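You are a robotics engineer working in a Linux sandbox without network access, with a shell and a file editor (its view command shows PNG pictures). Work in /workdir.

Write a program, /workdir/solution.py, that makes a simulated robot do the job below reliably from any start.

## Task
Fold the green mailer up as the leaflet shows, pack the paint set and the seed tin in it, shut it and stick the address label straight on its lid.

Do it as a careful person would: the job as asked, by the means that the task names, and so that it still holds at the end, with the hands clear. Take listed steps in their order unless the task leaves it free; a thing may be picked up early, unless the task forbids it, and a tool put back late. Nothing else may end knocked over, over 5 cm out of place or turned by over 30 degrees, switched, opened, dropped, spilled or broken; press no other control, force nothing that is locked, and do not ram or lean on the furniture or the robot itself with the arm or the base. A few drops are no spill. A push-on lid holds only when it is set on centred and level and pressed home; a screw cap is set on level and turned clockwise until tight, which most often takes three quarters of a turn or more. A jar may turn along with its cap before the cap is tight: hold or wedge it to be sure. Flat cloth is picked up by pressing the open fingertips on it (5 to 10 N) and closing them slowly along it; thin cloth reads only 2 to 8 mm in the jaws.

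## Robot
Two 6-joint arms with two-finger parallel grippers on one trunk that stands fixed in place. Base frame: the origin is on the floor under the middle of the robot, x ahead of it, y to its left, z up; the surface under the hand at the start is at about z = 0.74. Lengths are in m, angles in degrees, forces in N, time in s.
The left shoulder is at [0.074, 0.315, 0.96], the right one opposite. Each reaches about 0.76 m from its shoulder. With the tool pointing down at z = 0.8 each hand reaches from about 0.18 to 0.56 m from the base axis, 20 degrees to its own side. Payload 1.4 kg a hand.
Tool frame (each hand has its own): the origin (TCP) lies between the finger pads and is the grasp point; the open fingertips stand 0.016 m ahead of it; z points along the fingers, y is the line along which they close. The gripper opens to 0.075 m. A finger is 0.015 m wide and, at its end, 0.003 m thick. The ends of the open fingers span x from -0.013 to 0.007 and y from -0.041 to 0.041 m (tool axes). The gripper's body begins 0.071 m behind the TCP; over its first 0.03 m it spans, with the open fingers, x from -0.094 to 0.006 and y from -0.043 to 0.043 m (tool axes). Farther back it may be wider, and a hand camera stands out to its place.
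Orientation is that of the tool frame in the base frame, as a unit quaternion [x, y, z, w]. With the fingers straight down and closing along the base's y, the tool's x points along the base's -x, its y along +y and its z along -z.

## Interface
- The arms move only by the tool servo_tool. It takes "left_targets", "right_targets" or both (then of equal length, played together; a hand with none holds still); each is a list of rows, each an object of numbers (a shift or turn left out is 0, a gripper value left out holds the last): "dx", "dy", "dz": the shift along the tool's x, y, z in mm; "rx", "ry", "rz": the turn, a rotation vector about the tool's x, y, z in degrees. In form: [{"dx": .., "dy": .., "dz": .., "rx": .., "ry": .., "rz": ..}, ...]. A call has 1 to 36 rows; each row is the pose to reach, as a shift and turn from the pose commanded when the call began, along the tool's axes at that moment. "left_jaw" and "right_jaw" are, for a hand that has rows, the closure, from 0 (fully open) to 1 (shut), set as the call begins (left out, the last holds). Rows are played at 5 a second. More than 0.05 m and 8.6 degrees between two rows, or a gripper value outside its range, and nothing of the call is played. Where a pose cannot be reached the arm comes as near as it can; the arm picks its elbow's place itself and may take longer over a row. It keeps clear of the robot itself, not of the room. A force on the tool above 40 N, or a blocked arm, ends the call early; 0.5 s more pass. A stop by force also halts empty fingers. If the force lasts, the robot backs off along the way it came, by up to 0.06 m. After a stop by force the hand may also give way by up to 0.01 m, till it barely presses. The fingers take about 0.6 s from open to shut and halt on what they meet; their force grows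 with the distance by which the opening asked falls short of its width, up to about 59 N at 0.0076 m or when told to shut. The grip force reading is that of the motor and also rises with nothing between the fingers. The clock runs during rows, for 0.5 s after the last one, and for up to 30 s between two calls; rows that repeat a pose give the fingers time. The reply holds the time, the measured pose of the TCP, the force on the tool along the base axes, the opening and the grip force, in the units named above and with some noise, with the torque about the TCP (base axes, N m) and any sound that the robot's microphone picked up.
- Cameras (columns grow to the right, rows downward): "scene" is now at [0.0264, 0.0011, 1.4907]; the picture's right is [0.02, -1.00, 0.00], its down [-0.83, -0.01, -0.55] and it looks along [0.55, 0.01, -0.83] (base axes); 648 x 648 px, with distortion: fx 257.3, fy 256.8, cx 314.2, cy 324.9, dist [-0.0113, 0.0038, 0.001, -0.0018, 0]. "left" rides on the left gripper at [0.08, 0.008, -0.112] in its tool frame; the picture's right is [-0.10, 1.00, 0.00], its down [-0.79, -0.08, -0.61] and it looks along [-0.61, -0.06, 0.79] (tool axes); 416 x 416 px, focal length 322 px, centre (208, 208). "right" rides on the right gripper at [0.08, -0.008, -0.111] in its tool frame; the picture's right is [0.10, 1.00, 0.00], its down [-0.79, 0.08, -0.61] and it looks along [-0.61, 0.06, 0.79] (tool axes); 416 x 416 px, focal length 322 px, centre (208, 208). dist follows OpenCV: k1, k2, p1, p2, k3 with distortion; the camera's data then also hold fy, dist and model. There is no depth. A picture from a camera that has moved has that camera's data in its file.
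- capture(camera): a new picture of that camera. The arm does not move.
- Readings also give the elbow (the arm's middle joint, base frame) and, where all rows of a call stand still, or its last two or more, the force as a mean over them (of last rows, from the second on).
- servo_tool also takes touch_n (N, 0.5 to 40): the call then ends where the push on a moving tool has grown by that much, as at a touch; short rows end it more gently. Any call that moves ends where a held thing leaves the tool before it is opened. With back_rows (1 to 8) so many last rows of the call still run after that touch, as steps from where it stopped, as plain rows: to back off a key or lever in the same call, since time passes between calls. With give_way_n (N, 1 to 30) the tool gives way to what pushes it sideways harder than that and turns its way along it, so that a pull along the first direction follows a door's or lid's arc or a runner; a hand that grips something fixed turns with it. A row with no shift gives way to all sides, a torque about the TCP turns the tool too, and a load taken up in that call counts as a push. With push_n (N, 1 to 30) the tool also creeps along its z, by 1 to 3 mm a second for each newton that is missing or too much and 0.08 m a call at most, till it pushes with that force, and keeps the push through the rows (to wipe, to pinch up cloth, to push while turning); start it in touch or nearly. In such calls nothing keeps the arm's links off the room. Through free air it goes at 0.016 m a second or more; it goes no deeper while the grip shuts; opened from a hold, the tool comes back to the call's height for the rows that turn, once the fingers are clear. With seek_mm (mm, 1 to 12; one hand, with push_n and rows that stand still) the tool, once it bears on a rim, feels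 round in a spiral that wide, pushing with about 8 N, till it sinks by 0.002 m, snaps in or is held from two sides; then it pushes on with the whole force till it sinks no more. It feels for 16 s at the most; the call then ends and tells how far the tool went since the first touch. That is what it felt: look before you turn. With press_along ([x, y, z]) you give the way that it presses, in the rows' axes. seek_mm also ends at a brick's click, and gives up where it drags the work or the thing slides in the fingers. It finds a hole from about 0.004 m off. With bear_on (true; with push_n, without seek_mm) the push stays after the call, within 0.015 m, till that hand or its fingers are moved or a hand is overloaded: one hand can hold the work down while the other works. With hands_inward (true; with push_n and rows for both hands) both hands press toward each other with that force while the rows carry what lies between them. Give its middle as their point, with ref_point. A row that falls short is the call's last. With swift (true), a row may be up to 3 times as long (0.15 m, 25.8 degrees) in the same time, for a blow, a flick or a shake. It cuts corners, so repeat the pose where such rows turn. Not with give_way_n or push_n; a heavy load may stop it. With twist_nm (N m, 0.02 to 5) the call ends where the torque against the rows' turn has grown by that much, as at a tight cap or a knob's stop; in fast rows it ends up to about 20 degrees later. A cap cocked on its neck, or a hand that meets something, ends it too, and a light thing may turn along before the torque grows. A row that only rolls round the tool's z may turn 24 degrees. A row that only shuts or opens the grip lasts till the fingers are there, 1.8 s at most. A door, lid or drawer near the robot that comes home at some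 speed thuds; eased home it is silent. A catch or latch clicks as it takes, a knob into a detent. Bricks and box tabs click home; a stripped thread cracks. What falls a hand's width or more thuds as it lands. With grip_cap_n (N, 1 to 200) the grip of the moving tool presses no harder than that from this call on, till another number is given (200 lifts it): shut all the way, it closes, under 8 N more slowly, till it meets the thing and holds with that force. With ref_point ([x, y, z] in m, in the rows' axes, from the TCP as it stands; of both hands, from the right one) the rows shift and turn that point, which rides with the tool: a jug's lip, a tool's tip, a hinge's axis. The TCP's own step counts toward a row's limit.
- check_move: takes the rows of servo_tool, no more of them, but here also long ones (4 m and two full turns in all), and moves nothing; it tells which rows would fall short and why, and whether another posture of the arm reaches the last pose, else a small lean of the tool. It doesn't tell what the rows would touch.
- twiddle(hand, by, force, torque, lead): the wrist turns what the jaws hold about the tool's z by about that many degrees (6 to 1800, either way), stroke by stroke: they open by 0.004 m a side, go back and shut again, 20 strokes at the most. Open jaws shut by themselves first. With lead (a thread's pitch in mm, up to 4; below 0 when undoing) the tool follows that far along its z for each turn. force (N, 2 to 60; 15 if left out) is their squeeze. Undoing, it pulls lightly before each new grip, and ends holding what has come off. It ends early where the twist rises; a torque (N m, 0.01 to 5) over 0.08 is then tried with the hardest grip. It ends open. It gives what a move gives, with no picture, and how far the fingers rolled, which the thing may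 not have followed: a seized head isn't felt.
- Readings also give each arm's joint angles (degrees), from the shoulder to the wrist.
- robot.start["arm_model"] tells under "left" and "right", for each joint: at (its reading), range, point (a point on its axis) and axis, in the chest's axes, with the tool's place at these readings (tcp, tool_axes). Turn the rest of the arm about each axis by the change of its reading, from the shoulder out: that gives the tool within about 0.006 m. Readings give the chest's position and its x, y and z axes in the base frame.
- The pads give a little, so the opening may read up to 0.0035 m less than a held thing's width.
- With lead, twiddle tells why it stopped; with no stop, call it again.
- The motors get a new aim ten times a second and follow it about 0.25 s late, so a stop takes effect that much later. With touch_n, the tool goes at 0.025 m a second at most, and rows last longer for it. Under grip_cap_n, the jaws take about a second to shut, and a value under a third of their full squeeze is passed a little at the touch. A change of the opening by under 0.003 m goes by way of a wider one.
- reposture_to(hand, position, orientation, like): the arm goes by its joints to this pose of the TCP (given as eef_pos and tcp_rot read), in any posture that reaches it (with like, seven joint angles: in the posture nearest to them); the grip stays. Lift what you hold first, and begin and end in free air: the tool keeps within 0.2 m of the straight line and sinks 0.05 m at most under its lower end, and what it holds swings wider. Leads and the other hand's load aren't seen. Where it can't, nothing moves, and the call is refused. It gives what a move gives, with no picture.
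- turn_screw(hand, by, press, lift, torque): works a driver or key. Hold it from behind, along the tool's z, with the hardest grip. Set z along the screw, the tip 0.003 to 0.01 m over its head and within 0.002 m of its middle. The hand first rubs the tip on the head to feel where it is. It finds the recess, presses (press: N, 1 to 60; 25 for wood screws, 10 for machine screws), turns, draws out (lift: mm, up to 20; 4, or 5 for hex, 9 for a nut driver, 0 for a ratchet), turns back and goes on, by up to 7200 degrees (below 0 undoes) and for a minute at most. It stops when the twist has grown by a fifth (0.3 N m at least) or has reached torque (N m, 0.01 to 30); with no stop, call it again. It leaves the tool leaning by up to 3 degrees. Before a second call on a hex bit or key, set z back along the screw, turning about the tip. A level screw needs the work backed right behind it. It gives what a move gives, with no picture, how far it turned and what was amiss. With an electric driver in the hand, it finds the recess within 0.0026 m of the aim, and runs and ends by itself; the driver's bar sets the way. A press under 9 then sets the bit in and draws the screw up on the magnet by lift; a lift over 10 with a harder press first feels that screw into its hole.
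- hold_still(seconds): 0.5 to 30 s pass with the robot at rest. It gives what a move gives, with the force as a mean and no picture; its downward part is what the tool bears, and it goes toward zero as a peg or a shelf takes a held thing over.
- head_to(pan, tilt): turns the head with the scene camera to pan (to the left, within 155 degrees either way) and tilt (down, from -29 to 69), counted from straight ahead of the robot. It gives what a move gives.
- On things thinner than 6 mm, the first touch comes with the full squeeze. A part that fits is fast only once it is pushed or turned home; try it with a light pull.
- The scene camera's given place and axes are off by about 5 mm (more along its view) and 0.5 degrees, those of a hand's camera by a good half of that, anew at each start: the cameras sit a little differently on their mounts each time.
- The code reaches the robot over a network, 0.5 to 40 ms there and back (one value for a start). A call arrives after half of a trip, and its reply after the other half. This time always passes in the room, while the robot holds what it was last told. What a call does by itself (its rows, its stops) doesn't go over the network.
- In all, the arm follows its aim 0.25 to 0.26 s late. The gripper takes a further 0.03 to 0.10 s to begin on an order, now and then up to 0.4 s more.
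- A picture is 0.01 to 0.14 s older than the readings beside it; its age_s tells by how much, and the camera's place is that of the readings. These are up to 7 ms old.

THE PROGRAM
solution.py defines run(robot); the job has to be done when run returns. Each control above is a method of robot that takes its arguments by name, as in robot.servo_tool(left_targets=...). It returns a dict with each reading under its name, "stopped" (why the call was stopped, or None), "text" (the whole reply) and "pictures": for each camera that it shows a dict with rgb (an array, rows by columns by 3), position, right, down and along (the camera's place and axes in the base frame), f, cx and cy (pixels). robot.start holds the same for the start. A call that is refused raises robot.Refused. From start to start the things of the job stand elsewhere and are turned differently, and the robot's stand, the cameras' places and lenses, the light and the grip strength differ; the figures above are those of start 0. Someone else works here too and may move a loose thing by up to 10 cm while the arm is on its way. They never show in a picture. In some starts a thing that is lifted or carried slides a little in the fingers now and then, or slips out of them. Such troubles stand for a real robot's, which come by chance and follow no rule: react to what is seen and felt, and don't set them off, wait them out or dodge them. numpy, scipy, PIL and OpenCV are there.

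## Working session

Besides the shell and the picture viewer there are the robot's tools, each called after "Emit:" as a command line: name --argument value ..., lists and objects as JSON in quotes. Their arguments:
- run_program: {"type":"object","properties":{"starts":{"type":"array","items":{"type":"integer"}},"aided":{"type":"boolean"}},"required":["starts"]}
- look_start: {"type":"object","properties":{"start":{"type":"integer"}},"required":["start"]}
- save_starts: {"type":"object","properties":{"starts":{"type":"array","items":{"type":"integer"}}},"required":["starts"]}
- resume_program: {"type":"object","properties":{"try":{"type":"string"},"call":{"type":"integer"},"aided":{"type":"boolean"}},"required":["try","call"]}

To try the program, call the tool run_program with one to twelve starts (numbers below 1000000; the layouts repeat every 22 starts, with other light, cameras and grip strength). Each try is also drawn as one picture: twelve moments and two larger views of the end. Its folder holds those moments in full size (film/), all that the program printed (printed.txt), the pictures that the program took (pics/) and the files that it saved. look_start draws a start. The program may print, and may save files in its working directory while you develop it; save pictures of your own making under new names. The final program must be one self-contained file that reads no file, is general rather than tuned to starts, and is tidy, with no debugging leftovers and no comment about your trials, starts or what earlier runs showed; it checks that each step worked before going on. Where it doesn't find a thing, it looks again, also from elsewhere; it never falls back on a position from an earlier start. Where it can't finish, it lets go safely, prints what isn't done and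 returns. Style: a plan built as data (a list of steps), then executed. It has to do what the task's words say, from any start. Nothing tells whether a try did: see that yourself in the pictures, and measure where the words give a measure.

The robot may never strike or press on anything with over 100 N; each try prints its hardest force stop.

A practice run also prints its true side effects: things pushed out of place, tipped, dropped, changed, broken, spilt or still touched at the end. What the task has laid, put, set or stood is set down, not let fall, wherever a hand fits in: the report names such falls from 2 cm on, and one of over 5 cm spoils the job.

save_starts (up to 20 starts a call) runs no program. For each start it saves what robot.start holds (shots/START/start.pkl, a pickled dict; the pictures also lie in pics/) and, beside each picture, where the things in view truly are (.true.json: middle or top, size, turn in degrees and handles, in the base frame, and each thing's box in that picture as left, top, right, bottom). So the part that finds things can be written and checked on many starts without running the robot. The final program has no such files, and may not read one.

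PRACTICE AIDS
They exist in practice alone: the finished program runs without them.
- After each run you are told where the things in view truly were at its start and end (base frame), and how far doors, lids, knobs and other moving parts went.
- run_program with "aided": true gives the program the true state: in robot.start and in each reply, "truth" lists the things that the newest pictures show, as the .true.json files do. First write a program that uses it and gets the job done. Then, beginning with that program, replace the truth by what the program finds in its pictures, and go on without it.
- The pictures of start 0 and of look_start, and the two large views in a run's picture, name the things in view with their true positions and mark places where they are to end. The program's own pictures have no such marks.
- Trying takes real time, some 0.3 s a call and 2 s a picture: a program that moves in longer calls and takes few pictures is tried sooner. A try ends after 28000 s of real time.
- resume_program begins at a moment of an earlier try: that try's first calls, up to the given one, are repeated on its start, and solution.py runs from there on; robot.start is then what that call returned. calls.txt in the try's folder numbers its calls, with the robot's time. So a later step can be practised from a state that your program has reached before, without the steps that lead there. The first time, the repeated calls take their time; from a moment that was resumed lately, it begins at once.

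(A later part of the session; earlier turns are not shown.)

```bash
cd /workdir && cat src/f_touch.py src/g_fold.py
```

```text
# ----------------------------------------------------------------------------- planning of touches

def make_attitudes():
    """Orientations of the tool, from fingers straight down to nearly level."""
    rows = [(heading, lean, roll - heading) for lean in range(0, 90, 10)
            for heading in np.linspace(0, 360, max(1, 4 * round(8 * cos_sin(lean)[1])), endpoint=False)
            for roll in range(0, 360, 15)]
    heading, lean, roll = np.array(rows).T
    return turn('z', heading) @ turn('y', lean) @ turn('z', roll) @ DOWN


def make_hull():
    """Points along the edges of the shut fingers, from TIP."""
    z = np.arange(16, -42, -2)
    back, front, thick = (np.interp(-z, (-16, 0, 22, 48), sizes)
                          for sizes in ((-6, -19, -42, -88), (5, 5.5, 6, 6), (2.4, 4.8, 12, 24)))
    return np.vstack([np.c_[x, side * thick, z] for x in (back, front) for side in (1, -1)]) * MM - TIP


ATTITUDES, HULL = make_attitudes(), make_hull()

# The fingertips at a spot (x, y of the flat mailer, gap) behind a panel's outer face, pushing with
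# so many newtons; without a panel, at a place (x, y, z) in the mailer's frame. With `wedge`, a
# direction (x, y) in that frame, the tips must lead the fingers along it to get under an edge. With
# `point`, a direction (x, y, z), the fingers should point that way.
Touch = namedtuple('Touch', 'mailer panel spot push wedge point', defaults=[0, None, None])


def reach_for(touch, attitudes):
    """The tool's poses for a touch, its force, and how awkwardly the fingers meet the card."""
    hull = apply(attitudes, HULL)
    if touch.panel:
        frame = touch.mailer.frames()[touch.panel]
        spot = apply(inverse(PANELS[touch.panel].hinge), np.array([*touch.spot[:2], CARD / 2]) * MM)
        local = hull @ frame[:3, :3] + spot
        depth = (local[..., 2] - 3 * np.maximum(outside(touch.panel, local), 0)).max(-1).clip(0)
        tips = apply(frame, spot) - np.outer(depth + (CARD / 2 + touch.spot[2]) * MM, frame[:3, 2])
        sunk = (TABLE - tips[:, 2] - hull[..., 2].min(-1)).clip(0)
        tips[:, 2] += sunk
        force, awkward = frame[:3, 2] * touch.push, (depth / 0.03) ** 2 + (sunk / 0.02) ** 2
    else:
        tips = touch.mailer.at(*touch.spot)[:3, 3] - np.outer(hull[..., 2].min(-1), (0, 0, 1))
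        force, awkward = np.array([0, 0, -touch.push]), np.zeros(len(attitudes))
    if touch.wedge:
        ahead = np.where(hull[..., 2] > 18 * MM, hull @ (touch.mailer.pose[:3, :2] @ touch.wedge), -1).max(-1)
        awkward += lack(-ahead, 7 * MM, 18 * MM)
    if touch.point:
        awkward += 8 * (1 - attitudes[:, :3, 2] @ touch.mailer.pose[:3, :3] @ unit(touch.point))
    return shift(tips) @ attitudes @ shift(-TIP), force, awkward


def lack(value, least, plenty):
    return np.maximum((plenty - value) / (plenty - least), 0) ** 2


def strain(cell, hand, poses, force, mailers, other_ways=(), opening=0, skip=()):
    """How ill each pose suits the arm: 0 with reach and room to spare, about 1 at the limit."""
    arm, other = cell.arms[hand], cell.arms[OTHER[hand]]
    q = arm.joints(poses)
    costs = lack(arm.slack(q), 2, 20)
    live = np.flatnonzero(costs < 1.3)
    q = q[live]
    led = q + arm.lead(q, force)
    command = arm.read_pose(led)
    sag = np.linalg.norm((command - arm.read_pose(q))[:, :3, 3], axis=1)
    cost = np.maximum(costs[live], lack(arm.slack(led), 1, 10)) + lack(sag, 0.11, 0.03)
    cost += lack(STAND.distance(apply(command, (0.087, 0, -0.121))), 0.026, 0.033)
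    cost += np.max([lack(cell.room(hand, q, opening, mailer, True, skip), 0.003, 0.018) for mailer in mailers], 0)
    near = np.full(len(q), np.inf)
    for way in other_ways:
        there, jaws = other.joints(way.pose), {hand: opening, OTHER[hand]: way.opening}
        near = np.minimum.reduce([near, cell.apart({hand: q, OTHER[hand]: there}, jaws),
                                  cell.apart({hand: led, OTHER[hand]: there + other.lead(there, way.force)}, jaws)])
    costs[:] = 99
    costs[live] = cost + lack(near, 0.01, 0.05)
    return costs


def plan_stroke(cell, hand, touches, other_ways=()):
    """Ways through the touches on which the hand has most room and turns least, and the worst strain."""
    attitudes = turn('z', touches[0].mailer['yaw']) @ ATTITUDES
    flat = attitudes[:, :3, :3].reshape(-1, 9).astype(np.float32)
    stages, total, last = [], None, None
    for touch in touches:
        poses, force, awkward = reach_for(touch, attitudes)
        costs = strain(cell, hand, poses, force, [touch.mailer], other_ways) + awkward
        kept, came_from = np.argsort(costs)[:700], None
        if stages:
            sums = total + 0.7 * (3 - flat[kept] @ flat[last].T)
            came_from, total = sums.argmin(1), sums.min(1) + costs[kept]
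        else:
            total = costs[kept]
        stages.append((poses[kept], force, costs[kept], came_from))
        last = kept
    ways, worst, choice = [], 0, total.argmin()
    for poses, force, costs, came_from in stages[::-1]:
        ways.insert(0, Way(poses[choice], force))
        worst = max(worst, costs[choice])
        choice = None if came_from is None else came_from[choice]
    return ways, worst


def plan_hold(cell, hand, spots, force, mailers, other_ways=(), away_from=None):
    """The best way to press the mailer down at one of the spots, and its strain."""
    attitudes = turn('z', cell.mailer['yaw']) @ ATTITUDES[ATTITUDES[:, 2, 2] < -0.6]
    poses = np.vstack([reach_for(Touch(cell.mailer, None, (*spot, CARD)[:3]), attitudes)[0] for spot in spots])
    costs = strain(cell, hand, poses, force, mailers, other_ways)
    crowding = 0
    if away_from is not None:
        bodies = apply(poses, Arm.BODY[:, :3] * MM)[:, :, None, :2]
        crowding = lack(np.linalg.norm(bodies - away_from[:, :2], axis=-1).min((1, 2)), 0, 0.15)
    best = (costs + crowding).argmin()
    return Way(poses[best], force), costs[best]


def arc(start, changes, panel, spot, push=0, to_spot=None, step=12):
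    """Touches that follow the mailer from a state to that with the changes."""
    count = max(2, int(max(abs(value - start[key]) for key, value in changes.items()) / step) + 2)
    spots = np.linspace(spot, spot if to_spot is None else to_spot, count)
    return [Touch(start.changed({key: start[key] + share * (value - start[key]) for key, value in changes.items()}),
                  panel, spot, newtons)
            for share, spot, newtons in zip(np.linspace(0, 1, count), spots, np.linspace(*np.resize(push, 2), count))]


def plan_pair(cell, hand, touches, spots, held=slice(None)):
    """A stroke of the hand and a hold of the other one that keep clear of each other, and their strain."""
    mailers, force = [touch.mailer for touch in touches[held]], np.array([0, 0, -14])
    tips = np.array([reach_for(touch, DOWN[None])[0][0, :3, 3] for touch in touches])
    hold, _ = plan_hold(cell, OTHER[hand], spots[:1], force, mailers, away_from=tips)
    ways, worst = plan_stroke(cell, hand, touches, [hold])
    hold, cost = plan_hold(cell, OTHER[hand], spots, force, mailers, ways[::2] + ways[-1:])
    return ways, hold, max(worst, cost)


def plan_prise(cell, hand, panel, edge, spots):
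    """A function that gives the ways on which a finger's pad bears on a flat panel's cut edge, the
    other hand's hold against that, and the worst strain."""
    along, radius, _ = apply(inverse(PANELS[panel].hinge), np.array([*edge, 0]) * MM)
    hinge = cell.mailer.pose @ PANELS[panel].hinge @ shift(along, 0, -CARD / 2 * MM)
    hold_force = hinge[:3, :3] @ (0, 4.5, -17)
    hold, _ = plan_hold(cell, OTHER[hand], spots[:1], hold_force, [cell.mailer],
                        away_from=apply(hinge, [(0, 0, 0), (0, radius, 0)]))

    def way(side, tilt, angle, push=0, lift=0, beyond=0, height=0):
        attitude = turn('x', -8) @ turn('z', 90 - 90 * side) @ DOWN @ turn('y', -tilt)
        point = apply(turn('x', angle), (0, radius + beyond * MM, height * MM))
        return Way(hinge @ shift(point) @ attitude @ shift(-5 * MM, -side * 21 * MM, -16 * MM),
                   (hinge @ turn('x', angle))[:3, :3] @ (0, -push, lift), 42)

    def samples(grip):
        return [way(*grip, 0, 0, -3, 12), way(*grip, 0, 10, -3), way(*grip, 25, 10, 2), way(*grip, 55, 4, 2)]

    worst, grip = min((max(strain(cell, hand, w.pose[None], w.force, [cell.mailer], [hold], w.opening)[0]
                           for w in samples((side, tilt))) + ((tilt - 10) / 60) ** 2, (side, tilt))
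                      for side in (1, -1) for tilt in range(0, 41, 5))
    hold, cost = plan_hold(cell, OTHER[hand], spots, hold_force, [cell.mailer], samples(grip))
    return partial(way, *grip), hold, max(worst, cost)


def plan_look(cell, hand, target, distance, heading, elevation=45):
    """A pose from which the hand's camera sees the target past the fingers, from about the
    direction given, and which leaves the scene camera's sight of it free."""
    arm, cameras = cell.arms[hand], ATTITUDES @ cell.mounts[hand]
    sight = cameras[:, :3, :3] @ unit((0, -0.28, 1))
    poses = shift(target - distance * sight - cameras[:, :3, 3]) @ ATTITUDES
    wanted = -apply(turn('z', heading) @ turn('y', -elevation), (1, 0, 0))
    other = Way(cell.aimed(OTHER[hand]), opening=OPEN)
    costs = strain(cell, hand, poses, NO_FORCE, [cell.mailer], [other], OPEN) + 4 * (1 - sight @ wanted)
    best = np.argsort(costs)[:150]
    centres, radii = arm.balls(arm.joints(poses[best]), OPEN)
    ray = unit(HEAD - target)
    aside = (np.linalg.norm(np.cross(centres - target, ray), axis=-1) - radii).min(-1)
    return poses[best[np.nanargmin(costs[best] + lack(aside, 0.05, 0.17))]]


def watch(cell):
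    """Pictures of the mailer from the head and from both sides."""
    target = cell.mailer.at(0, 20, 40)[:3, 3]
    for hand in sorted(HANDS, key=lambda hand: -cell.aimed(hand)[2, 3]):
        with suppress(Trouble):
            cell.travel(hand, plan_look(cell, hand, target, 0.42, -SIDE[hand] * 110))
    return [cell.look(camera) for camera in ('scene', *HANDS)]


def observe(cell, views=None, hidden=()):
    """Brings the mailer's state up to date."""
    creases = [name for name in STEP_TO if 'top' not in name and name not in cell.locked and name not in hidden]
    cell.mailer = fit_mailer(views or watch(cell), cell.mailer, creases)


def best_ways(cell, hand, options, mailers, other_ways=(), skip=()):
    """Of several lists of ways (the preferred ones first), that with the least strain, and that strain."""
    costs = np.max([strain(cell, hand, np.array([way.pose for way in ways]), ways[0].force, [mailer], other_ways,
                           ways[0].opening, skip) for ways, mailer in zip(zip(*options), mailers)], 0)
    best = (costs + np.linspace(0, 0.3, len(options))).argmin()
    return options[best], costs[best]


def plan_ridge(cell, hand, mailers, other_ways=()):
    """The best way to press on top of the hand's side of the box with the backs of the fingers."""
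    s, level = SIDE[hand], -apply(ATTITUDES, unit((-1, 0, 1)))[:, 2]
    across, _, rise = apply(ATTITUDES, unit((-1, 0, -1))).T
    options = [[Way(cell.mailer.at(s * 87, 0, 67) @ ATTITUDES[i] @ shift(19 * MM, 0, 0), np.array([0, 0, -12]))] * len(mailers)
               for i in np.argsort(-level - s * across) if level[i] > 0.82 and s * across[i] > 0.6 and rise[i] > 0.12]
    ways, cost = best_ways(cell, hand, options, mailers, other_ways, side_panels(hand))
    return ways[0], cost


# -------------------------------------------------------------------------------------- folding

def press(cell, hand, way):
    """Sets the shut fingertips down on the card and leans on them."""
    cell.travel(hand, above(way.pose, 20), 0)
    cell.move({hand: [Way(way.pose), Way(way.pose, way.force * (0, 0, 1))]}, speed=0.035)


def unpress(cell, hand, height=25):
    cell.move({hand: [cell.aimed(hand), above(cell.aimed(hand), height)]})


def stroke(cell, hand, inward, outward, spots, most=4, dwell=0, held=slice(None)):
    """One hand goes through the touches while the other holds the mailer down at one of the spots.
    The crease is given `dwell` seconds to set."""
    ways, hold, worst = plan_pair(cell, hand, inward + outward, spots, held=held)
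    inward, outward = ways[:len(inward)], ways[len(inward):]
    yield worst
    press(cell, OTHER[hand], hold)
    cell.travel(hand, inward[0].pose, 0)
    gone = cell.follow(hand, inward[1:], most)
    if dwell:
        cell.wait(dwell)
    cell.move({hand: outward if gone > len(inward) - 3 else [Way(way.pose) for way in inward[gone - 1::-1]]}, speed=0.08)
    unpress(cell, OTHER[hand])


def prise(cell, hand, panel, edge, spots, passes):
    """Creases a flat panel by the friction of a fingertip on its cut edge, in passes of (push, angle).
    Once the edge stands a little off the table, the pad gets a better hold and needs less push."""
    way, hold, worst = plan_prise(cell, hand, panel, edge, spots)
    inward = unit(way(0, 1).force)
    yield worst
    press(cell, OTHER[hand], hold)
    cell.travel(hand, way(0, 0, 0, 14, 15).pose, way(0).opening)
    for push, goal in passes:
        cell.move({hand: [way(0, 0, 0, 14, 5), way(0, 0, -3, 14), way(0, 1.5, -3)]}, speed=0.025)
        cell.move({hand: [way(0, 8, -3), way(0, push, -1)], OTHER[hand]: [hold] * 2})
        too_low = (cell.pose(hand)[2, 3] - way(0).pose[2, 3]) / MM
        too_near = 3.5 * (cell.push(hand) @ inward - push)
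        cell.move({hand: [way(angle, push, min(angle / 12, 1.8), too_near, 1 + too_low) for angle in np.linspace(0, goal, 7)[1:]]})
        cell.wait(2)
        cell.move({hand: [Way(cell.pose(hand)), way(goal - 15, 0, 0, 18, 10), way(goal / 3, 0, 0, 18)],
                   OTHER[hand]: [Way(hold.pose, hold.force * (0, 0, 1))] * 3})
    unpress(cell, OTHER[hand])


def prise_wing(cell, hand):
    s = SIDE[hand]
    yield from prise(cell, hand, hand + ' lid wing', (s * 136, 187), [(-s * 50, 187), (-s * 20, 187)], [(11, 32), (5, 50)])


def under_wing(mailer, hand):
    """Touches that bring the fingertips under the lid's raised wing."""
    s = SIDE[hand]
    return [Touch(mailer, None, (s * 155, 187, 15)), Touch(mailer, None, (s * 150, 187, 4)),
            Touch(mailer.changed({hand + ' lid wing': 50}), None, (s * 100, 187, 3), wedge=(-s, 0))]


def crease_front(cell, hand):
    """Rears the mailer up from its front wall, which then stands high enough for a finger."""
    s, spot = SIDE[hand], (SIDE[hand] * 58, 187, 0)
    entry = under_wing(cell.mailer, hand)
    up = arc(entry[-1].mailer.changed({'rear': 6, FRONT: 6, BACK: 4, 'lid': 2}),
             {'rear': 72, FRONT: 72, BACK: 8, 'lid': 4}, 'lid', spot, 1)
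    ease = arc(up[-1].mailer, {'rear': 38, FRONT: 38, BACK: 0, 'lid': 0}, 'lid', spot)[1:]
    down = arc(ease[-1].mailer, {'rear': 8}, 'lid', spot)[1:] + [Touch(entry[-1].mailer, None, (s * 160, 187, 10))]
    ways, hold, worst = plan_pair(cell, hand, entry + up + ease + down, [(0, -73), (s * 25, -73)], held=slice(-len(down)))
    yield worst
    press(cell, OTHER[hand], hold)
    cell.travel(hand, ways[0].pose, 0)
    cell.move({hand: ways[1:-len(down)]}, speed=0.07)
    unpress(cell, OTHER[hand], 60)
    cell.move({hand: ways[-len(down):]})


def raise_back(cell, hand):
    s, spot = SIDE[hand], (SIDE[hand] * 58, 187, 0)
    entry = under_wing(cell.mailer, hand)
    up = arc(entry[-1].mailer.changed({BACK: 12, 'lid': 5}), {BACK: 100, 'lid': 7}, 'lid', spot, (1.7, 1.2))
    ease = arc(up[-1].mailer, {BACK: 42, 'lid': 0}, 'lid', spot, (1, 0), (s * 58, 187, 12))
    yield from stroke(cell, hand, entry + up, ease + [Touch(ease[-1].mailer, 'lid', (s * 150, 187, 12))],
                      [(-s * 40, -10), (-s * 20, -10), (-s * 40, -25), (-s * 20, -25)])


def stand_front(cell, hand):
    x, mailer = SIDE[hand] * 15, cell.mailer
    up = arc(mailer, {FRONT: 146}, FRONT, (x, -110, 0), (1, 3), (x, -108, 0))
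    ease = arc(up[-2].mailer, {FRONT: 80}, FRONT, (x, -108, 0), (2, 0), (x, -110, 10))
    yield from stroke(cell, hand, [Touch(mailer, FRONT, (x, -122, 10))] + up, ease, [(-x, 22), (-2 * x, 22)], 8, 30)


def stand_back(cell, hand):
    s, mailer, spot = SIDE[hand], cell.mailer, (SIDE[hand] * 45, 170, 0)
    entry = [Touch(mailer, 'lid', (s * x, 170, 14)) for x in (150, 45)]
    up = arc(mailer, {BACK: 137, 'lid': 10}, 'lid', spot, (0.3, 1.5)) + [Touch(mailer.changed({BACK: 142, 'lid': 16}), 'lid', spot, 2)]
    ease = arc(up[-2].mailer, {BACK: 78, 'lid': 2}, 'lid', spot, (1, 0), (s * 45, 170, 12))
    yield from stroke(cell, hand, entry + up, ease + [Touch(ease[-1].mailer, 'lid', (s * 150, 170, 12))],
                      [(-s * 140, 0), (-s * 125, -10), (-s * 175, 0)], dwell=30)


def fold_ear(cell, hand, wall):
    s, mailer, ear = SIDE[hand], cell.mailer, f"{hand} {wall.split()[0]} ear"
    x, y = s * 132, 72 * (1 if wall == BACK else -1)
    fold = arc(mailer, {ear: 146, wall: 86}, ear, (x, y, 0), 1.1, step=20)
    ease = arc(fold[-1].mailer, {ear: 75}, ear, (x, y, 0), 0, (x, y, 10))
    yield from stroke(cell, hand, [Touch(mailer, ear, (s * 150, y * 1.1, 12)), Touch(mailer, ear, (x, y, 10))] + fold, ease,
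                      [(-s * 30, 0), (-s * 45, 0), (-s * 30, -y / 4)], 2.5, 15)


def side_panels(hand):
    return [f'{hand} {name}' for name in ('outer wall', 'wall top', 'inner wall', 'front ear', 'back ear')]


def prise_side(cell, hand):
    s = SIDE[hand]
    yield from prise(cell, hand, hand + ' wall top', (s * 225.6, 0), [(-s * 40, 0), (-s * 20, 0)], [(11, 38), (5, 50)])


def plan_drawing(cell, hand, square, other_ways):
    """The ways on which a finger on each of this side's ears draws the front and back walls upright."""
    s, mailer, ears = SIDE[hand], cell.mailer, (hand + ' front ear', hand + ' back ear')

    def way(state, lean, push):
        frames = state.frames()
        a, b = [apply(frames[ear] @ inverse(PANELS[ear].hinge), np.array([s * 128, y, CARD / 2]) * MM)
                for ear, y in zip(ears, (-110, 110))]
        return Way(shift((a + b) / 2) @ turn('z', mailer['yaw'] + 90 - 90 * s) @ turn('y', lean) @ DOWN @ shift(13 * MM, 0, -7 * MM),
                   np.array([0, 0, -push]), np.linalg.norm(a - b) / MM - 4)

    options = [[way(mailer, lean, 1.5), way(square, lean, 7)] for lean in (40, 35, 45, 30, 25, 20)]
    return best_ways(cell, hand, options, [mailer, square], other_ways, ears)


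def plan_rolling(cell, hand):
    """The ways on which the outer fingertip holds the side against the ears while the inner one
    rolls the inner wall down; the mailer's last state; the strain."""
    s, mailer, names = SIDE[hand], cell.mailer, side_panels(hand)[:3]
    outer, *rest = np.clip([mailer[name] for name in names], (48, 0, 0), (75, 50, 115))
    # the three creases; the outer fingertip's height on the wall, its gap and the opening (mm);
    # the outward lean; the inward and downward push
    stages = [((outer, *rest), 48, 45, 45, 48, 0, 0), ((77, *rest), 48, 6, 45, 48, 1.8, 0),
              ((91, 45, 72), 48, 0, 40, 44, 3.2, 1.5), ((91, 65, 104), 47, 0, 33, 32, 2.4, 4),
              ((91, 80, 122), 46, 0, 28, 22, 2, 4.5), ((90, 93, 140), 45, 0, 23, 13, 2, 4),
              ((90, 98, 155), 43, 0, 19, 6, 2, 3), ((90, 98, 158), 34, 0, 23, 2, 1.5, 2),
              ((90, 98, 158), 24, 0, 28, -1, 1, 1.5)]
    states = [mailer.changed({FRONT: 90, BACK: 90, **dict(zip(names, row[0]))}) for row in stages]

    def way(wall, tilt, height, gap, opening, lean, inward, down):
        tip = shift(apply(wall, (0, height * MM, -CARD / 2 * MM))) @ turn('z', mailer['yaw']) @ shift(s * gap * MM, 0, 0)
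        return Way(tip @ turn('y', s * lean) @ shift(-s * opening / 2 * MM, 0, 0) @ turn('z', 90) @ DOWN
                   @ turn('y', -tilt) @ shift(0, 0, -16 * MM), wall[:3, 2] * inward - UP * down, opening)

    options = [[way(state.frames()[names[0]], tilt, *row[1:]) for state, row in zip(states, stages)] for tilt in range(25, 51, 5)]
    return *best_ways(cell, hand, options, states, skip=side_panels(hand)), states[-1]


def squeeze_side(cell, hand, pose):
    """Astride the side, the fingers squeeze it flat and then stroke down it lightly, till its tabs click."""
    for _ in range(5):
        cell.move({hand: [Way(pose, -2 * UP)] * 6}, jaws={hand: 0}, grip_cap_n=60)
        cell.set_jaws(hand, 0, 5, grip_cap_n=3)
        cell.move({hand: [Way(above(pose, -2), -7 * UP)] * 4})
        if cell.clicks:
            break
    cell.move({hand: [cell.pose(hand)]})
    cell.set_jaws(hand, 30, grip_cap_n=60)
    unpress(cell, hand, 70)


def astride(cell, hand, pose):
    """From the pose in which the rolling ends, that with the side midway between the fingers."""
    return shift(cell.mailer.pose[:3, 0] * SIDE[hand] * 9 * MM) @ pose


def roll_side(cell, hand):
    """While the far side is still loose, the other hand draws the front and back walls upright."""
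    s, other = SIDE[hand], OTHER[hand]
    ways, worst, square = plan_rolling(cell, hand)
    loose = cell.mailer[other + ' inner wall'] < 150
    if loose:
        (spread, drawn), cost = plan_drawing(cell, other, square, ways[-3:])
        yield max(worst, cost)
        cell.travel(other, above(spread.pose, 15), spread.opening)
        cell.move({other: [spread, Way(spread.pose, drawn.force * 0.8)]}, speed=0.025)
    else:
        hold, cost = plan_hold(cell, other, [(-s * 50, 0), (-s * 35, 0)], -10 * UP, [square], ways[-3:])
        yield max(worst, cost)
        press(cell, other, hold)
    cell.clicks = 0
    cell.travel(hand, ways[0].pose, ways[0].opening)
    for way, draw, dwell in zip(ways[1:], (0, 4, 16, 0, 0, 0, 0, 0), (0, 0, 0, 0, 0, 25, 0, 0)):
        cell.move({hand: [way]}, jaws={hand: way.opening}, grip_cap_n=20)
        if loose and draw:
            cell.move({other: [drawn] * 3}, jaws={other: drawn.opening - draw}, grip_cap_n=8)
        if dwell:
            cell.wait(dwell)
    too_high = (cell.pose(hand) - ways[-1].pose)[2, 3] / MM
    squeeze_side(cell, hand, astride(cell, hand, above(cell.pose(hand), -too_high)))
    unpress(cell, other)


def raise_side(cell, hand):
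    """Stands the side up against the ears. The fingers then wipe over it, starting so near the crease
    on top of the outer wall that this one breaks before the next one gives."""
    s, mailer = SIDE[hand], cell.mailer
    names = outer, top, inner = side_panels(hand)[:3]
    lifted = mailer.changed({top: 4, inner: max(mailer[inner], 28)})
    entry = [Touch(mailer, None, (s * 243, 0, 20)), Touch(mailer, None, (s * 237, 0, 4)),
             Touch(lifted.changed({outer: 4}), None, (s * 210, 0, 5), wedge=(-s, 0))]
    up = arc(lifted.changed({outer: 14}), {outer: 88}, inner, (s * 192, 0, 0), 1.5, (s * 171, 0, 0), 20)
    over = [Touch(mailer.changed(dict(zip(names, angles))), inner, (s * x, 0, 0), push)
            for *angles, x, push in ((93, 9, 40, 174, 4), (95, 16, 54, 177, 6), (96, 30, 72, 181, 6), (96, 48, 90, 185, 4))]
    ease = arc(over[-1].mailer, {outer: 50, top: 32, inner: 55}, inner, over[-1].spot, 0, (s * 178, 0, 18), 20)
    yield from stroke(cell, hand, entry + up + over, ease, [(-s * 30, 0), (-s * 10, 0)], 8, 8)


def seat_side(cell, hand):
    """Presses on top of the folded side to set its tabs home. If they have not clicked, it is squeezed anew."""
    way, worst = plan_ridge(cell, hand, [cell.mailer])
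    yield worst
    press(cell, hand, way)
    cell.wait(3)
    unpress(cell, hand)
    if cell.clicks:
        cell.locked.update(side_panels(hand))
        cell.mailer.update(zip(side_panels(hand), (90, 90, 180, 90, 90)))
    else:
        pose = astride(cell, hand, plan_rolling(cell, hand)[0][-1].pose)
        cell.travel(hand, above(pose, 60), 34)
        cell.move({hand: [pose]})
        squeeze_side(cell, hand, pose)
```

```bash
cd /workdir && cat src/g_slide.py src/i_shut.py src/j_label.py
```

```text
# -------------------------------------------------------------------------------------- sliding

PLACES = {'x': np.arange(250, 631, 10), 'y': np.arange(-240, 301, 10), 'yaw': np.arange(-180, 180, 5)}
SLIDING_SPOTS = MM * np.array([(s * x, y, CARD) for s in (1, -1) for x, y in (
    (125, 20), (125, -20), (190, 0), (50, 0), (50, -88), (50, 88), (45, 150), (45, 200), (35, 255))])


def clearances(cell):
    """For all PLACES of the mailer: how far it stays from other things, and its weight from the table's edge."""
    points = placed(cell.mailer.stack(), RIM_PANEL, RIM_POINT)[::3]
    points = apply(turn('z', PLACES['yaw']) @ inverse(cell.mailer.pose), points)[..., :2] / MM
    steps = np.arange(-600, 1000, 5)
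    floor = np.stack(np.meshgrid(steps * MM, steps * MM, TABLE + 5 * MM, indexing='ij'), -1)[:, :, 0]
    free = np.min([block.distance(floor) for block in cell.blocks.values()], 0)
    rows, columns = [((PLACES[key] - steps[0]) // 5) for key in 'xy']
    room = np.stack([np.min([free[np.ix_(rows + i, columns + j)] for i, j in np.round(turned / 5).astype(int)], 0)
                     for turned in points], -1)
    return room, np.broadcast_to((PLACES['x'][:, None, None] + points[..., 0].mean(1)) * MM - cell.table_edge, room.shape)


def chart(cell, goal):
    """A function that gives, from any state of the mailer, its states on the roomiest way to the goal."""
    def index(mailer):
        return np.array([np.abs(wrap(values - mailer[key], 360 if key == 'yaw' else 1e4)).argmin() for key, values in PLACES.items()])

    room, footing = clearances(cell)
    toll = 3 * lack(room, 0.01, 0.035) + 30 * lack(room, -0.003, 0.008) + 10 * lack(footing, 0.04, 0.08)
    toll[[0, -1]] = toll[:, [0, -1]] = 1e6
    moves = np.indices((3, 3, 3)).reshape(3, -1).T - 1
    lengths = np.linalg.norm(moves * (1, 1, 1.5), axis=1)
    to_go, last = np.full(toll.shape, 1e12), None
    to_go[tuple(index(goal))] = 0
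    while not np.array_equal(to_go, last):
        last, to_go = to_go, np.minimum(to_go, grey_erosion(to_go, structure=-lengths.reshape(3, 3, 3), mode='wrap') + toll)

    def path_from(start):
        trail = [index(start)]
        while to_go[tuple(trail[-1] % toll.shape)] > 0:
            ahead = to_go[tuple(((trail[-1] + moves) % toll.shape).T)]
            trail.append(trail[-1] + moves[(ahead + np.where(lengths, lengths, np.inf)).argmin()])
        path = np.array([[values[0] + i * (values[1] - values[0]) for i, values in zip(place, PLACES.values())] for place in trail], float)
        ends = [(mailer['x'], mailer['y'], near[2] + wrap(mailer['yaw'] - near[2])) for mailer, near in ((start, path[0]), (goal, path[-1]))]
        path = uniform_filter1d(np.vstack([[ends[0]] * 2, path[1:-1], [ends[1]] * 2]), 3, axis=0, mode='nearest')
        return [start.changed(dict(zip(PLACES, place))) for place in path]

    return path_from


def towing_strain(cell, hand, poses, mailer):
    arm = cell.arms[hand]
    return (strain(cell, hand, poses, -6 * UP, [mailer], skip=cell.locked) + lack(arm.slack(arm.joints(above(poses, 40))), 4, 14)
            + lack(apply(poses, TIP)[:, 0] - cell.table_edge, 0.02, 0.04))


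def worth_of(cell, hand, grips, path):
    """How far along the path, and how easily, the hand can keep each grip (a pose in the mailer's frame)."""
    costs = np.array([towing_strain(cell, hand, state.pose @ grips, state) for state in path])
    return (np.cumprod(costs < 1.2, 0) * (1 - costs / 3))[3:].sum(0)


def choose_pinch(cell, path, sides):
    """The grip of one hand on a finished side of the box that takes it farthest along the path."""
    options = []
    for side in sides:
        grips = np.array([shift(SIDE[side] * 90 * MM, 0, 56 * MM) @ turn('z', roll) @ DOWN @ turn('y', -tilt)
                          for roll in (90, -90) for tilt in (20, 10, 30, 40, 50)])
        for hand in HANDS:
            options += zip(worth_of(cell, hand, grips, path), [{hand: Way(grip, -1.5 * UP, 36)} for grip in grips])
    return max(options, key=lambda option: option[0])


def choose_fingertips(cell, path):
    """The grips in which both hands' fingertips, pressed on the card, take it farthest along the path."""
    mailer, middle, options = cell.mailer, path[len(path) // 3].pose, []
    spots = SLIDING_SPOTS[mailer.distance(apply(mailer.pose, SLIDING_SPOTS)) < 3 * MM]
    for hand in HANDS:
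        x, y, _ = (spots - apply(inverse(middle), cell.arms[hand].foot[:3, 3])).T
        grips = np.vstack([shift(spots) @ turn('z', np.degrees(np.arctan2(y, x))) @ turn('x', SIDE[hand] * lean) @ DOWN
                           @ turn('y', -tilt) @ shift(0, 0, -16 * MM) for lean in (0, 15) for tilt in range(10, 51, 10)])
        options.append(list(zip(worth_of(cell, hand, grips, path), grips)))
    pairs = [(min(a_worth, b_worth) * np.interp(np.linalg.norm((a - b)[:2, 3]), (0.08, 0.18, 0.35), (0, 0.3, 1)), dict(zip(HANDS, (a, b))))
             for a_worth, a in options[0] for b_worth, b in options[1]]
    best, poses = (0, {}), np.array([state.pose for state in path])
    for worth, grips in sorted(pairs, key=lambda pair: -pair[0]):
        if worth <= best[0]:
            break
        apart = cell.apart({hand: cell.arms[hand].joints(poses @ grips[hand]) for hand in HANDS}, dict.fromkeys(HANDS, 0))
        best = max(best, (worth * np.cumprod(~(apart < 0.025)).mean(), grips), key=lambda pair: pair[0])
    return best[0], {hand: Way(grip, -6 * UP) for hand, grip in best[1].items()}


def choose_flanks(cell, path):
    """The grips in which the hands, with the shut box between them, take it farthest along the path."""
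    worths, grips = [], {}
    for hand, s in SIDE.items():
        attitudes = ATTITUDES[(s * ATTITUDES[:, 0, 2] < -0.6) & (ATTITUDES[:, 2, 2] < -0.5)]
        poses = shift(s * 97 * MM, 0, 35 * MM) @ attitudes @ shift(-TIP)
        worth = worth_of(cell, hand, poses, path)
        worths.append(worth.max())
        grips[hand] = Way(poses[worth.argmax()], np.array([-5 * s, 0, 0]))
    return min(worths), grips


def miss(mailer, goal):
    """How far the mailer is from its goal; under 1 it has arrived."""
    return max(np.hypot(goal['x'] - mailer['x'], goal['y'] - mailer['y']) / 10, abs(wrap(goal['yaw'] - mailer['yaw'])) / 4)


def tow(cell, grips, path_from):
    """Takes the mailer along its path, looking after each short move, for as long as the grips (ways
    in the mailer's frame) last."""
    def force(hand):
        return cell.mailer.pose[:3, :3] @ grips[hand].force

    def clear(hand, pose):
        return shift(-unit(force(hand)) * (24 + grips[hand].opening / 2) * MM) @ pose

    poses = {hand: cell.mailer.pose @ grip.pose for hand, grip in grips.items()}
    for hand, pose in poses.items():
        cell.travel(hand, clear(hand, pose), grips[hand].opening)
    cell.move({hand: [pose] for hand, pose in poses.items()}, speed=0.04)
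    cell.move({hand: [Way(pose, force(hand))] * 3 for hand, pose in poses.items()}, jaws=dict.fromkeys(grips, 0), grip_cap_n=40)
    slips = dict.fromkeys(grips, np.zeros(3))
    for count in range(15):
        path = path_from(cell.mailer)
        ahead = path[3]
        poses = {hand: ahead.pose @ shift(slips[hand]) @ grip.pose for hand, grip in grips.items()}
        joints = {**cell.aim, **{hand: cell.arms[hand].joints(pose) for hand, pose in poses.items()}}
        worst = max(towing_strain(cell, hand, pose[None], ahead)[0] for hand, pose in poses.items())
        if count and (miss(cell.mailer, path[-1]) < 0.6 or worst > 1.5 or cell.apart(joints) < 0.02
                      or max(map(np.linalg.norm, slips.values())) > 0.04):
            break
        forces = {hand: force(hand) - 0.45 * force(hand)[2] * unit(apply(pose, TIP) - apply(cell.aimed(hand), TIP))
                  for hand, pose in poses.items()}
        try:
            cell.move({hand: [Way(cell.aimed(hand), forces[hand]), Way(poses[hand], forces[hand])] for hand in grips})
        except Trouble:
            break
        cell.mailer = fit_mailer([cell.look('scene')], path[2], [])
        slips = {hand: apply(inverse(cell.mailer.pose) @ poses[hand], TIP) - apply(grip.pose, TIP) for hand, grip in grips.items()}
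    cell.move({hand: [cell.pose(hand)] * 2 + [clear(hand, cell.pose(hand))] for hand in grips},
              jaws={hand: grip.opening for hand, grip in grips.items()})


def slide(cell, goal):
    """Slides the mailer over the table to the goal, or as near to it as it will go."""
    path_from, left = chart(cell, goal), [np.inf] * 2
    sides = [side for side in SIDE if side + ' inner wall' in cell.locked]
    while miss(cell.mailer, goal) > 1:
        path = path_from(cell.mailer)
        if cell.mailer['lid'] > 30:
            worth, grips = choose_flanks(cell, path[:12])
        else:
            worth, grips = choose_pinch(cell, path[:30], sides) if sides else choose_fingertips(cell, path[:12])
        if not worth or len(path) >= min(left[:-1]):
            return
        left.append(len(path))
        tow(cell, grips, path_from)
        cell.mailer = fit_mailer([cell.look('scene')], cell.mailer, [])


# ------------------------------------------------------------------------------------- shutting

def fold_wing(cell, hand):
    """At first the fingers bear on the wing's edge, which bends the lid least."""
    s, mailer, wing = SIDE[hand], cell.mailer, hand + ' lid wing'
    x, hooked = s * 122, (-s, 1, -0.6)
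    entry = [Touch(mailer, wing, spot, point=hooked) for spot in ((s * 150, 165, 22), (x, 165, 10), (x, 165, 0))]
    fold = [Touch(mailer.changed({wing: angle, 'lid': mailer['lid'] + 12 * cos_sin(angle)[0]}), wing,
                  (x, np.interp(angle, (50, 110), (165, 176)), 0), 2, point=hooked if angle < 60 else None)
            for angle in np.linspace(mailer[wing] + 14, 146, 11)]
    ease = arc(fold[-1].mailer, {wing: 75, 'lid': mailer['lid']}, wing, (x, 176, 0), 0, (x, 176, 10))
    yield from stroke(cell, hand, entry + fold, ease, [(-5, 0), (-5, -10), (-5, 10)], 4.5, 20, slice(-len(ease), None))


def plan_flap(cell, hand, hold, lean):
    """The ways on which the pinched flap is folded while the lid comes to lean back so far, and their strain."""
    s, mailer, most = SIDE[hand], cell.mailer, 89 - lean / 3
    lids = (0, 90 - lean - mailer[BACK])
    stages = [(mailer, 45), (mailer, 0)] + [
        (mailer.changed({FLAP: angle, 'lid': np.interp(angle, (45, most), lids)}), back)
        for angle, back in zip((*np.linspace(mailer[FLAP] + 15, most, 7), 72, 58, 58), (0,) * 9 + (45,))]
    states = [state for state, _ in stages]
    frames = [state.frames()[FLAP] for state in states]
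    options = [[Way(frame @ shift(s * x * MM, 42 * MM, 0) @ turn('z', -s * slant) @ turn('x', 90) @ turn('z', roll)
                    @ shift(0, 0, -back * MM)) for frame, (_, back) in zip(frames, stages)]
               for slant in range(40, 71, 10) for x in (60, 50) for roll in (0, 180)]
    ways, worst = best_ways(cell, hand, options, states, [hold], [FLAP])
    return ways, worst + (lean / 22) ** 2


def fold_flap(cell, hand):
    """Pinches the tuck flap and turns it about its crease, while the lid stays about upright."""
    hold, cost = plan_ridge(cell, OTHER[hand], [cell.mailer, cell.mailer.changed({FLAP: 90})])
    ways, worst = min((plan_flap(cell, hand, hold, lean) for lean in (3, 8, 13, 18)), key=lambda plan: plan[1])
    yield max(worst, cost)
    press(cell, OTHER[hand], hold)
    cell.travel(hand, ways[0].pose, 30)
    cell.move({hand: [ways[1]] * 2})
    cell.set_jaws(hand, 0, 6, grip_cap_n=60)
    cell.move({hand: ways[2:-3]})
    cell.wait(20)
    cell.move({hand: ways[-3:-1]})
    cell.set_jaws(hand, 20)
    cell.move({hand: ways[-1:]})
    unpress(cell, OTHER[hand])


def lower_lid(cell, hand):
    """With the fingertips astride the flap's crease, presses the lid down so that its wings go in."""
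    s, mailer = SIDE[hand], cell.mailer
    states = [mailer.changed({'lid': angle}) for angle in np.linspace(mailer['lid'], 80, 9)]
    crests = [apply(state.frames()[FLAP], (s * 15 * MM, 0, 0)) for state in states]
    options = [[Way(shift(crest) @ turn('z', mailer['yaw']) @ turn('y', s * lean) @ turn('z', roll) @ DOWN @ shift(0, 0, -15 * MM),
                    np.array([0, 0, -np.interp(state['lid'], (10, 30, 80), (5, 3.5, 1.8))]), 20)
                for state, crest in zip(states, crests)] for lean in (10, 20, 0, 30, 40) for roll in (0, 180)]
    ways, worst = best_ways(cell, hand, options, states)
    yield worst
    cell.travel(hand, above(ways[0].pose, 25), 20)
    cell.follow(hand, ways, 6, speed=0.035)
    cell.wait(20)
    cell.move({hand: [Way(way.pose) for way in ways[:3:-1]] + [above(ways[4].pose, 25)]})


def tuck_flap(cell, hand):
    """Pushes the flap in behind the front wall, while the other hand backs the lid's crease. The
    fingertip's friction first holds the lid up and then draws it down."""
    s, mailer, other = SIDE[hand], cell.mailer, OTHER[hand]
    # lid, flap, push, drag towards the flap's edge, gap
    stages = [(mailer['lid'], mailer[FLAP], 0, 0, 15), (mailer['lid'], mailer[FLAP] + 4, 0.8, -0.4, 0),
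              (49, max(68, mailer[FLAP] + 8), 1.8, -1.1, 0), (48, 80, 2.8, -1.5, 0), (48, 92, 3.3, -1.1, 0),
              (49, 101, 3.3, -0.6, 0), (52, 107, 3.3, -0.2, 0), (57, 107, 3.3, 0.1, 0), (62, 106, 3.3, 0.4, 0),
              (66, 104, 3.2, 0.7, 0), (70, 101, 2.8, 1.2, 0), (70, 96, 0, 0.3, 0), (68, 96, 0, 0, 25)]
    touches = [Touch(mailer.changed({'lid': lid, FLAP: flap}), FLAP, (s * 4, 270, gap), push) for lid, flap, push, _, gap in stages]
    stops, cost = plan_stroke(cell, other, [Touch(mailer, BACK, (s * 10, 104, gap), 2, point=(s * 0.7, 0.15, -1)) for gap in (15, 0)])
    ways, worst = plan_stroke(cell, hand, touches, stops)
    yield max(worst, cost)
    cell.travel(other, stops[0].pose, 0)
    cell.travel(hand, ways[0].pose, 0)
    back = mailer.pose[:3, 1]
    for way, touch, (*_, drag, _) in zip(ways, touches, stages):
        force = way.force + touch.mailer.frames()[FLAP][:3, 1] * drag
        given = np.clip((cell.pose(other) - cell.aimed(other))[:3, 3] @ back, 0, 0.01)
        cell.move({hand: [Way(shift(given * back) @ way.pose, force)], other: [Way(stops[1].pose, -0.9 * back * (force @ back))]})
    unpress(cell, other, 60)


def press_lid(cell, hand):
    mailer, spot = cell.mailer, (SIDE[hand] * 10, 215, 0)
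    down = arc(mailer, {'lid': 182 - mailer[BACK], FLAP: 88}, 'lid', spot, (2, 4), step=6)
    ways, worst = plan_stroke(cell, hand, [Touch(mailer, 'lid', (*spot[:2], 15))] + down)
    yield worst
    cell.travel(hand, ways[0].pose, 0)
    cell.follow(hand, ways[1:], 8, speed=0.03)
    cell.wait(30)
    unpress(cell, hand, 50)


# ------------------------------------------------------------------------------------ labelling

LABEL_PLACE = np.array([20, 2, 64])      # of its middle, on the shut box
DROOP = 5                                # degrees by which it hangs from the fingers


def pinch(label, pitch, slant, roll):
    """The tool's pose with the label's near end between the fingertips, which slope down by `pitch`."""
    return (label @ shift(0, -32 * MM, 0) @ turn('x', -pitch) @ turn('z', slant)
            @ turn('x', -90) @ turn('z', roll) @ shift(0, 0, -8 * MM))


def laid(mailer, slope, back=0, height=0):
    """For `pinch`: the label with its far edge at its place on the lid and its near end up by `slope`."""
    return (mailer.at(*LABEL_PLACE + (0, 36 - back, height)) @ turn('x', -slope) @ shift(0, -70 * MM, 0)
            @ turn('x', slope) @ shift(0, 32 * MM, 0))


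def plan_labelling(cell, hand):
    """The ways to the label's jutting end, the (pitch, slant, roll) with which it is laid, and the worst strain."""
    label, mailer, plans = cell.blocks[LABEL].pose, cell.mailer, []
    for grip in [(slant, roll) for slant in range(-50, 51, 10) for roll in (0, 180)]:
        picks = [[Way(pinch(label @ shift(0, y * MM, z * MM), pitch, *grip), opening=36) for y, z in ((-35, 18), (0, 7), (6, 70))]
                 for pitch in (25, 20, 30, 15, 35)]
        pick, pick_cost = best_ways(cell, hand, picks, [mailer] * 3, skip=(LABEL, FEEDER))
        for pitch in (30, 35, 40):
            lay = [Way(pinch(laid(mailer, *stage), pitch, *grip), opening=10) for stage in ((pitch + 5, 0, 30), (10,), (10, 35))]
            cost = max(pick_cost, best_ways(cell, hand, [lay], [mailer] * 3)[1])
            plans.append((pick, (pitch, *grip), cost + (grip[0] / 80) ** 2 + (pitch - 30) / 50))
    return min(plans, key=lambda plan: plan[2])


def locate_label(cell, hand):
    yield 0
    near = cell.blocks[LABEL].top
    things = look_for(cell, hand, near, lambda view: find_label(view, near, 0.12))
    if not things:
        look_round(cell, bool)
        raise Trouble('the label is not on its feeder')
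    cell.blocks.update(things)
    cell.found.add(LABEL)


def slip_of_label(cell, hand, held):
    """How the label has moved in the fingers (tool frame), as the other hand sees it; None if it does not."""
    plane = cell.pose(hand) @ held

    def find(view):
        view.pose = inverse(plane) @ view.pose
        return find_thing(view, LABEL, (0, 0, 0), 0.03)

    if seen := look_for(cell, OTHER[hand], plane[:3, 3], find):
        return held @ shift(seen.top) @ turn('z', wrap(yaw_of(seen.pose), 180)) @ inverse(held)
    return None


def stick_label(cell, hand):
    """Peels the label off and lays it down from its far edge on. The other hand holds it there
    while the fingers leave its glue."""
    (near, astride, peeled), (pitch, *grip), worst = plan_labelling(cell, hand)
    mailer, other = cell.mailer, OTHER[hand]
    over, *down, away = [pinch(laid(mailer, *stage), pitch, *grip)
                         for stage in ((pitch + 5, 0, 30), (pitch + 5,), (25,), (16,), (10,), (10, 35))]
    hold, cost = plan_hold(cell, other, [LABEL_PLACE + (0, 24, 0)], -3 * UP, [mailer], [Way(down[-1], opening=10)])
    yield max(worst, cost)
    cell.travel(hand, near.pose, near.opening)
    confirm(cell, hand, LABEL)
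    on_feeder = cell.blocks.pop(LABEL)
    try:
        cell.move({hand: [astride] * 2}, speed=0.03)
        cell.set_jaws(hand, 0, 8, grip_cap_n=60)
        cell.taken_from[hand] = astride
        cell.move({hand: [peeled]}, speed=0.02)
        held = inverse(pinch(np.eye(4), -DROOP, *grip))
        cell.arms[hand].load = [(*point / MM, 14) for point in apply(held, rectangle(0.04, 0.04) + (0, 0.012, 0))]
        cell.travel(hand, over)
        slip = slip_of_label(cell, hand, held)
        if slip is None:
            raise Trouble('the label is not in the fingers')
    except Trouble:
        cell.blocks[LABEL] = on_feeder
        raise
    over, *down, away = np.array([over, *down, away]) @ inverse(slip)
    cell.taken_from[hand] = Way(down[-1], opening=10)
    cell.arms[hand].load = []
    cell.move({hand: [over, *down]}, speed=0.02)
    press(cell, other, hold)
    cell.release(hand, 10)
    cell.move({hand: [away, above(away, 20) @ shift(0, 0, -0.02)]}, speed=0.02)
    unpress(cell, other)


def label_on_lid(cell, hand):
    """The label's pose in the mailer's frame."""
    place = cell.mailer.at(*LABEL_PLACE)[:3, 3]
    label = look_for(cell, hand, place, lambda view: find_thing(view, LABEL, place, 0.08))
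    if not label:
        raise Trouble('the label is not on the lid')
    return inverse(cell.mailer.pose) @ label.pose


def plan_dabs(cell, label):
    """The hand that best dabs the label (given in the mailer's frame) down all over, its ways and its strain."""
    spots = apply(label, [(x * MM, y * MM, 0) for x, onward in ((0, 1), (16, -1), (-16, 1)) for y in np.linspace(31, -31, 6) * onward])
    attitudes = ATTITUDES[np.argsort(ATTITUDES[:, 2, 2])[:1200]]
    options = [[Way(pose, -5 * UP) for pose in poses]
               for poses in zip(*[reach_for(Touch(cell.mailer, None, spot / MM), attitudes)[0] for spot in spots])]
    return min(((hand, *best_ways(cell, hand, options, [cell.mailer] * len(spots))) for hand in HANDS), key=lambda plan: plan[2])


def press_label(cell):
    hand, _, worst = plan_dabs(cell, shift(LABEL_PLACE * MM))
    yield worst
    hand, dabs, _ = plan_dabs(cell, label_on_lid(cell, hand))
    cell.travel(hand, above(dabs[0].pose, 20), 0)
    cell.move({hand: [way for dab in dabs for way in (*[above(dab.pose, 8)] * 2, dab, dab, above(dab.pose, 8))]})
    unpress(cell, hand)
    if abs(wrap(yaw_of(label_on_lid(cell, hand)), 180)) > 8:
        raise Trouble('the label is askew')
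```

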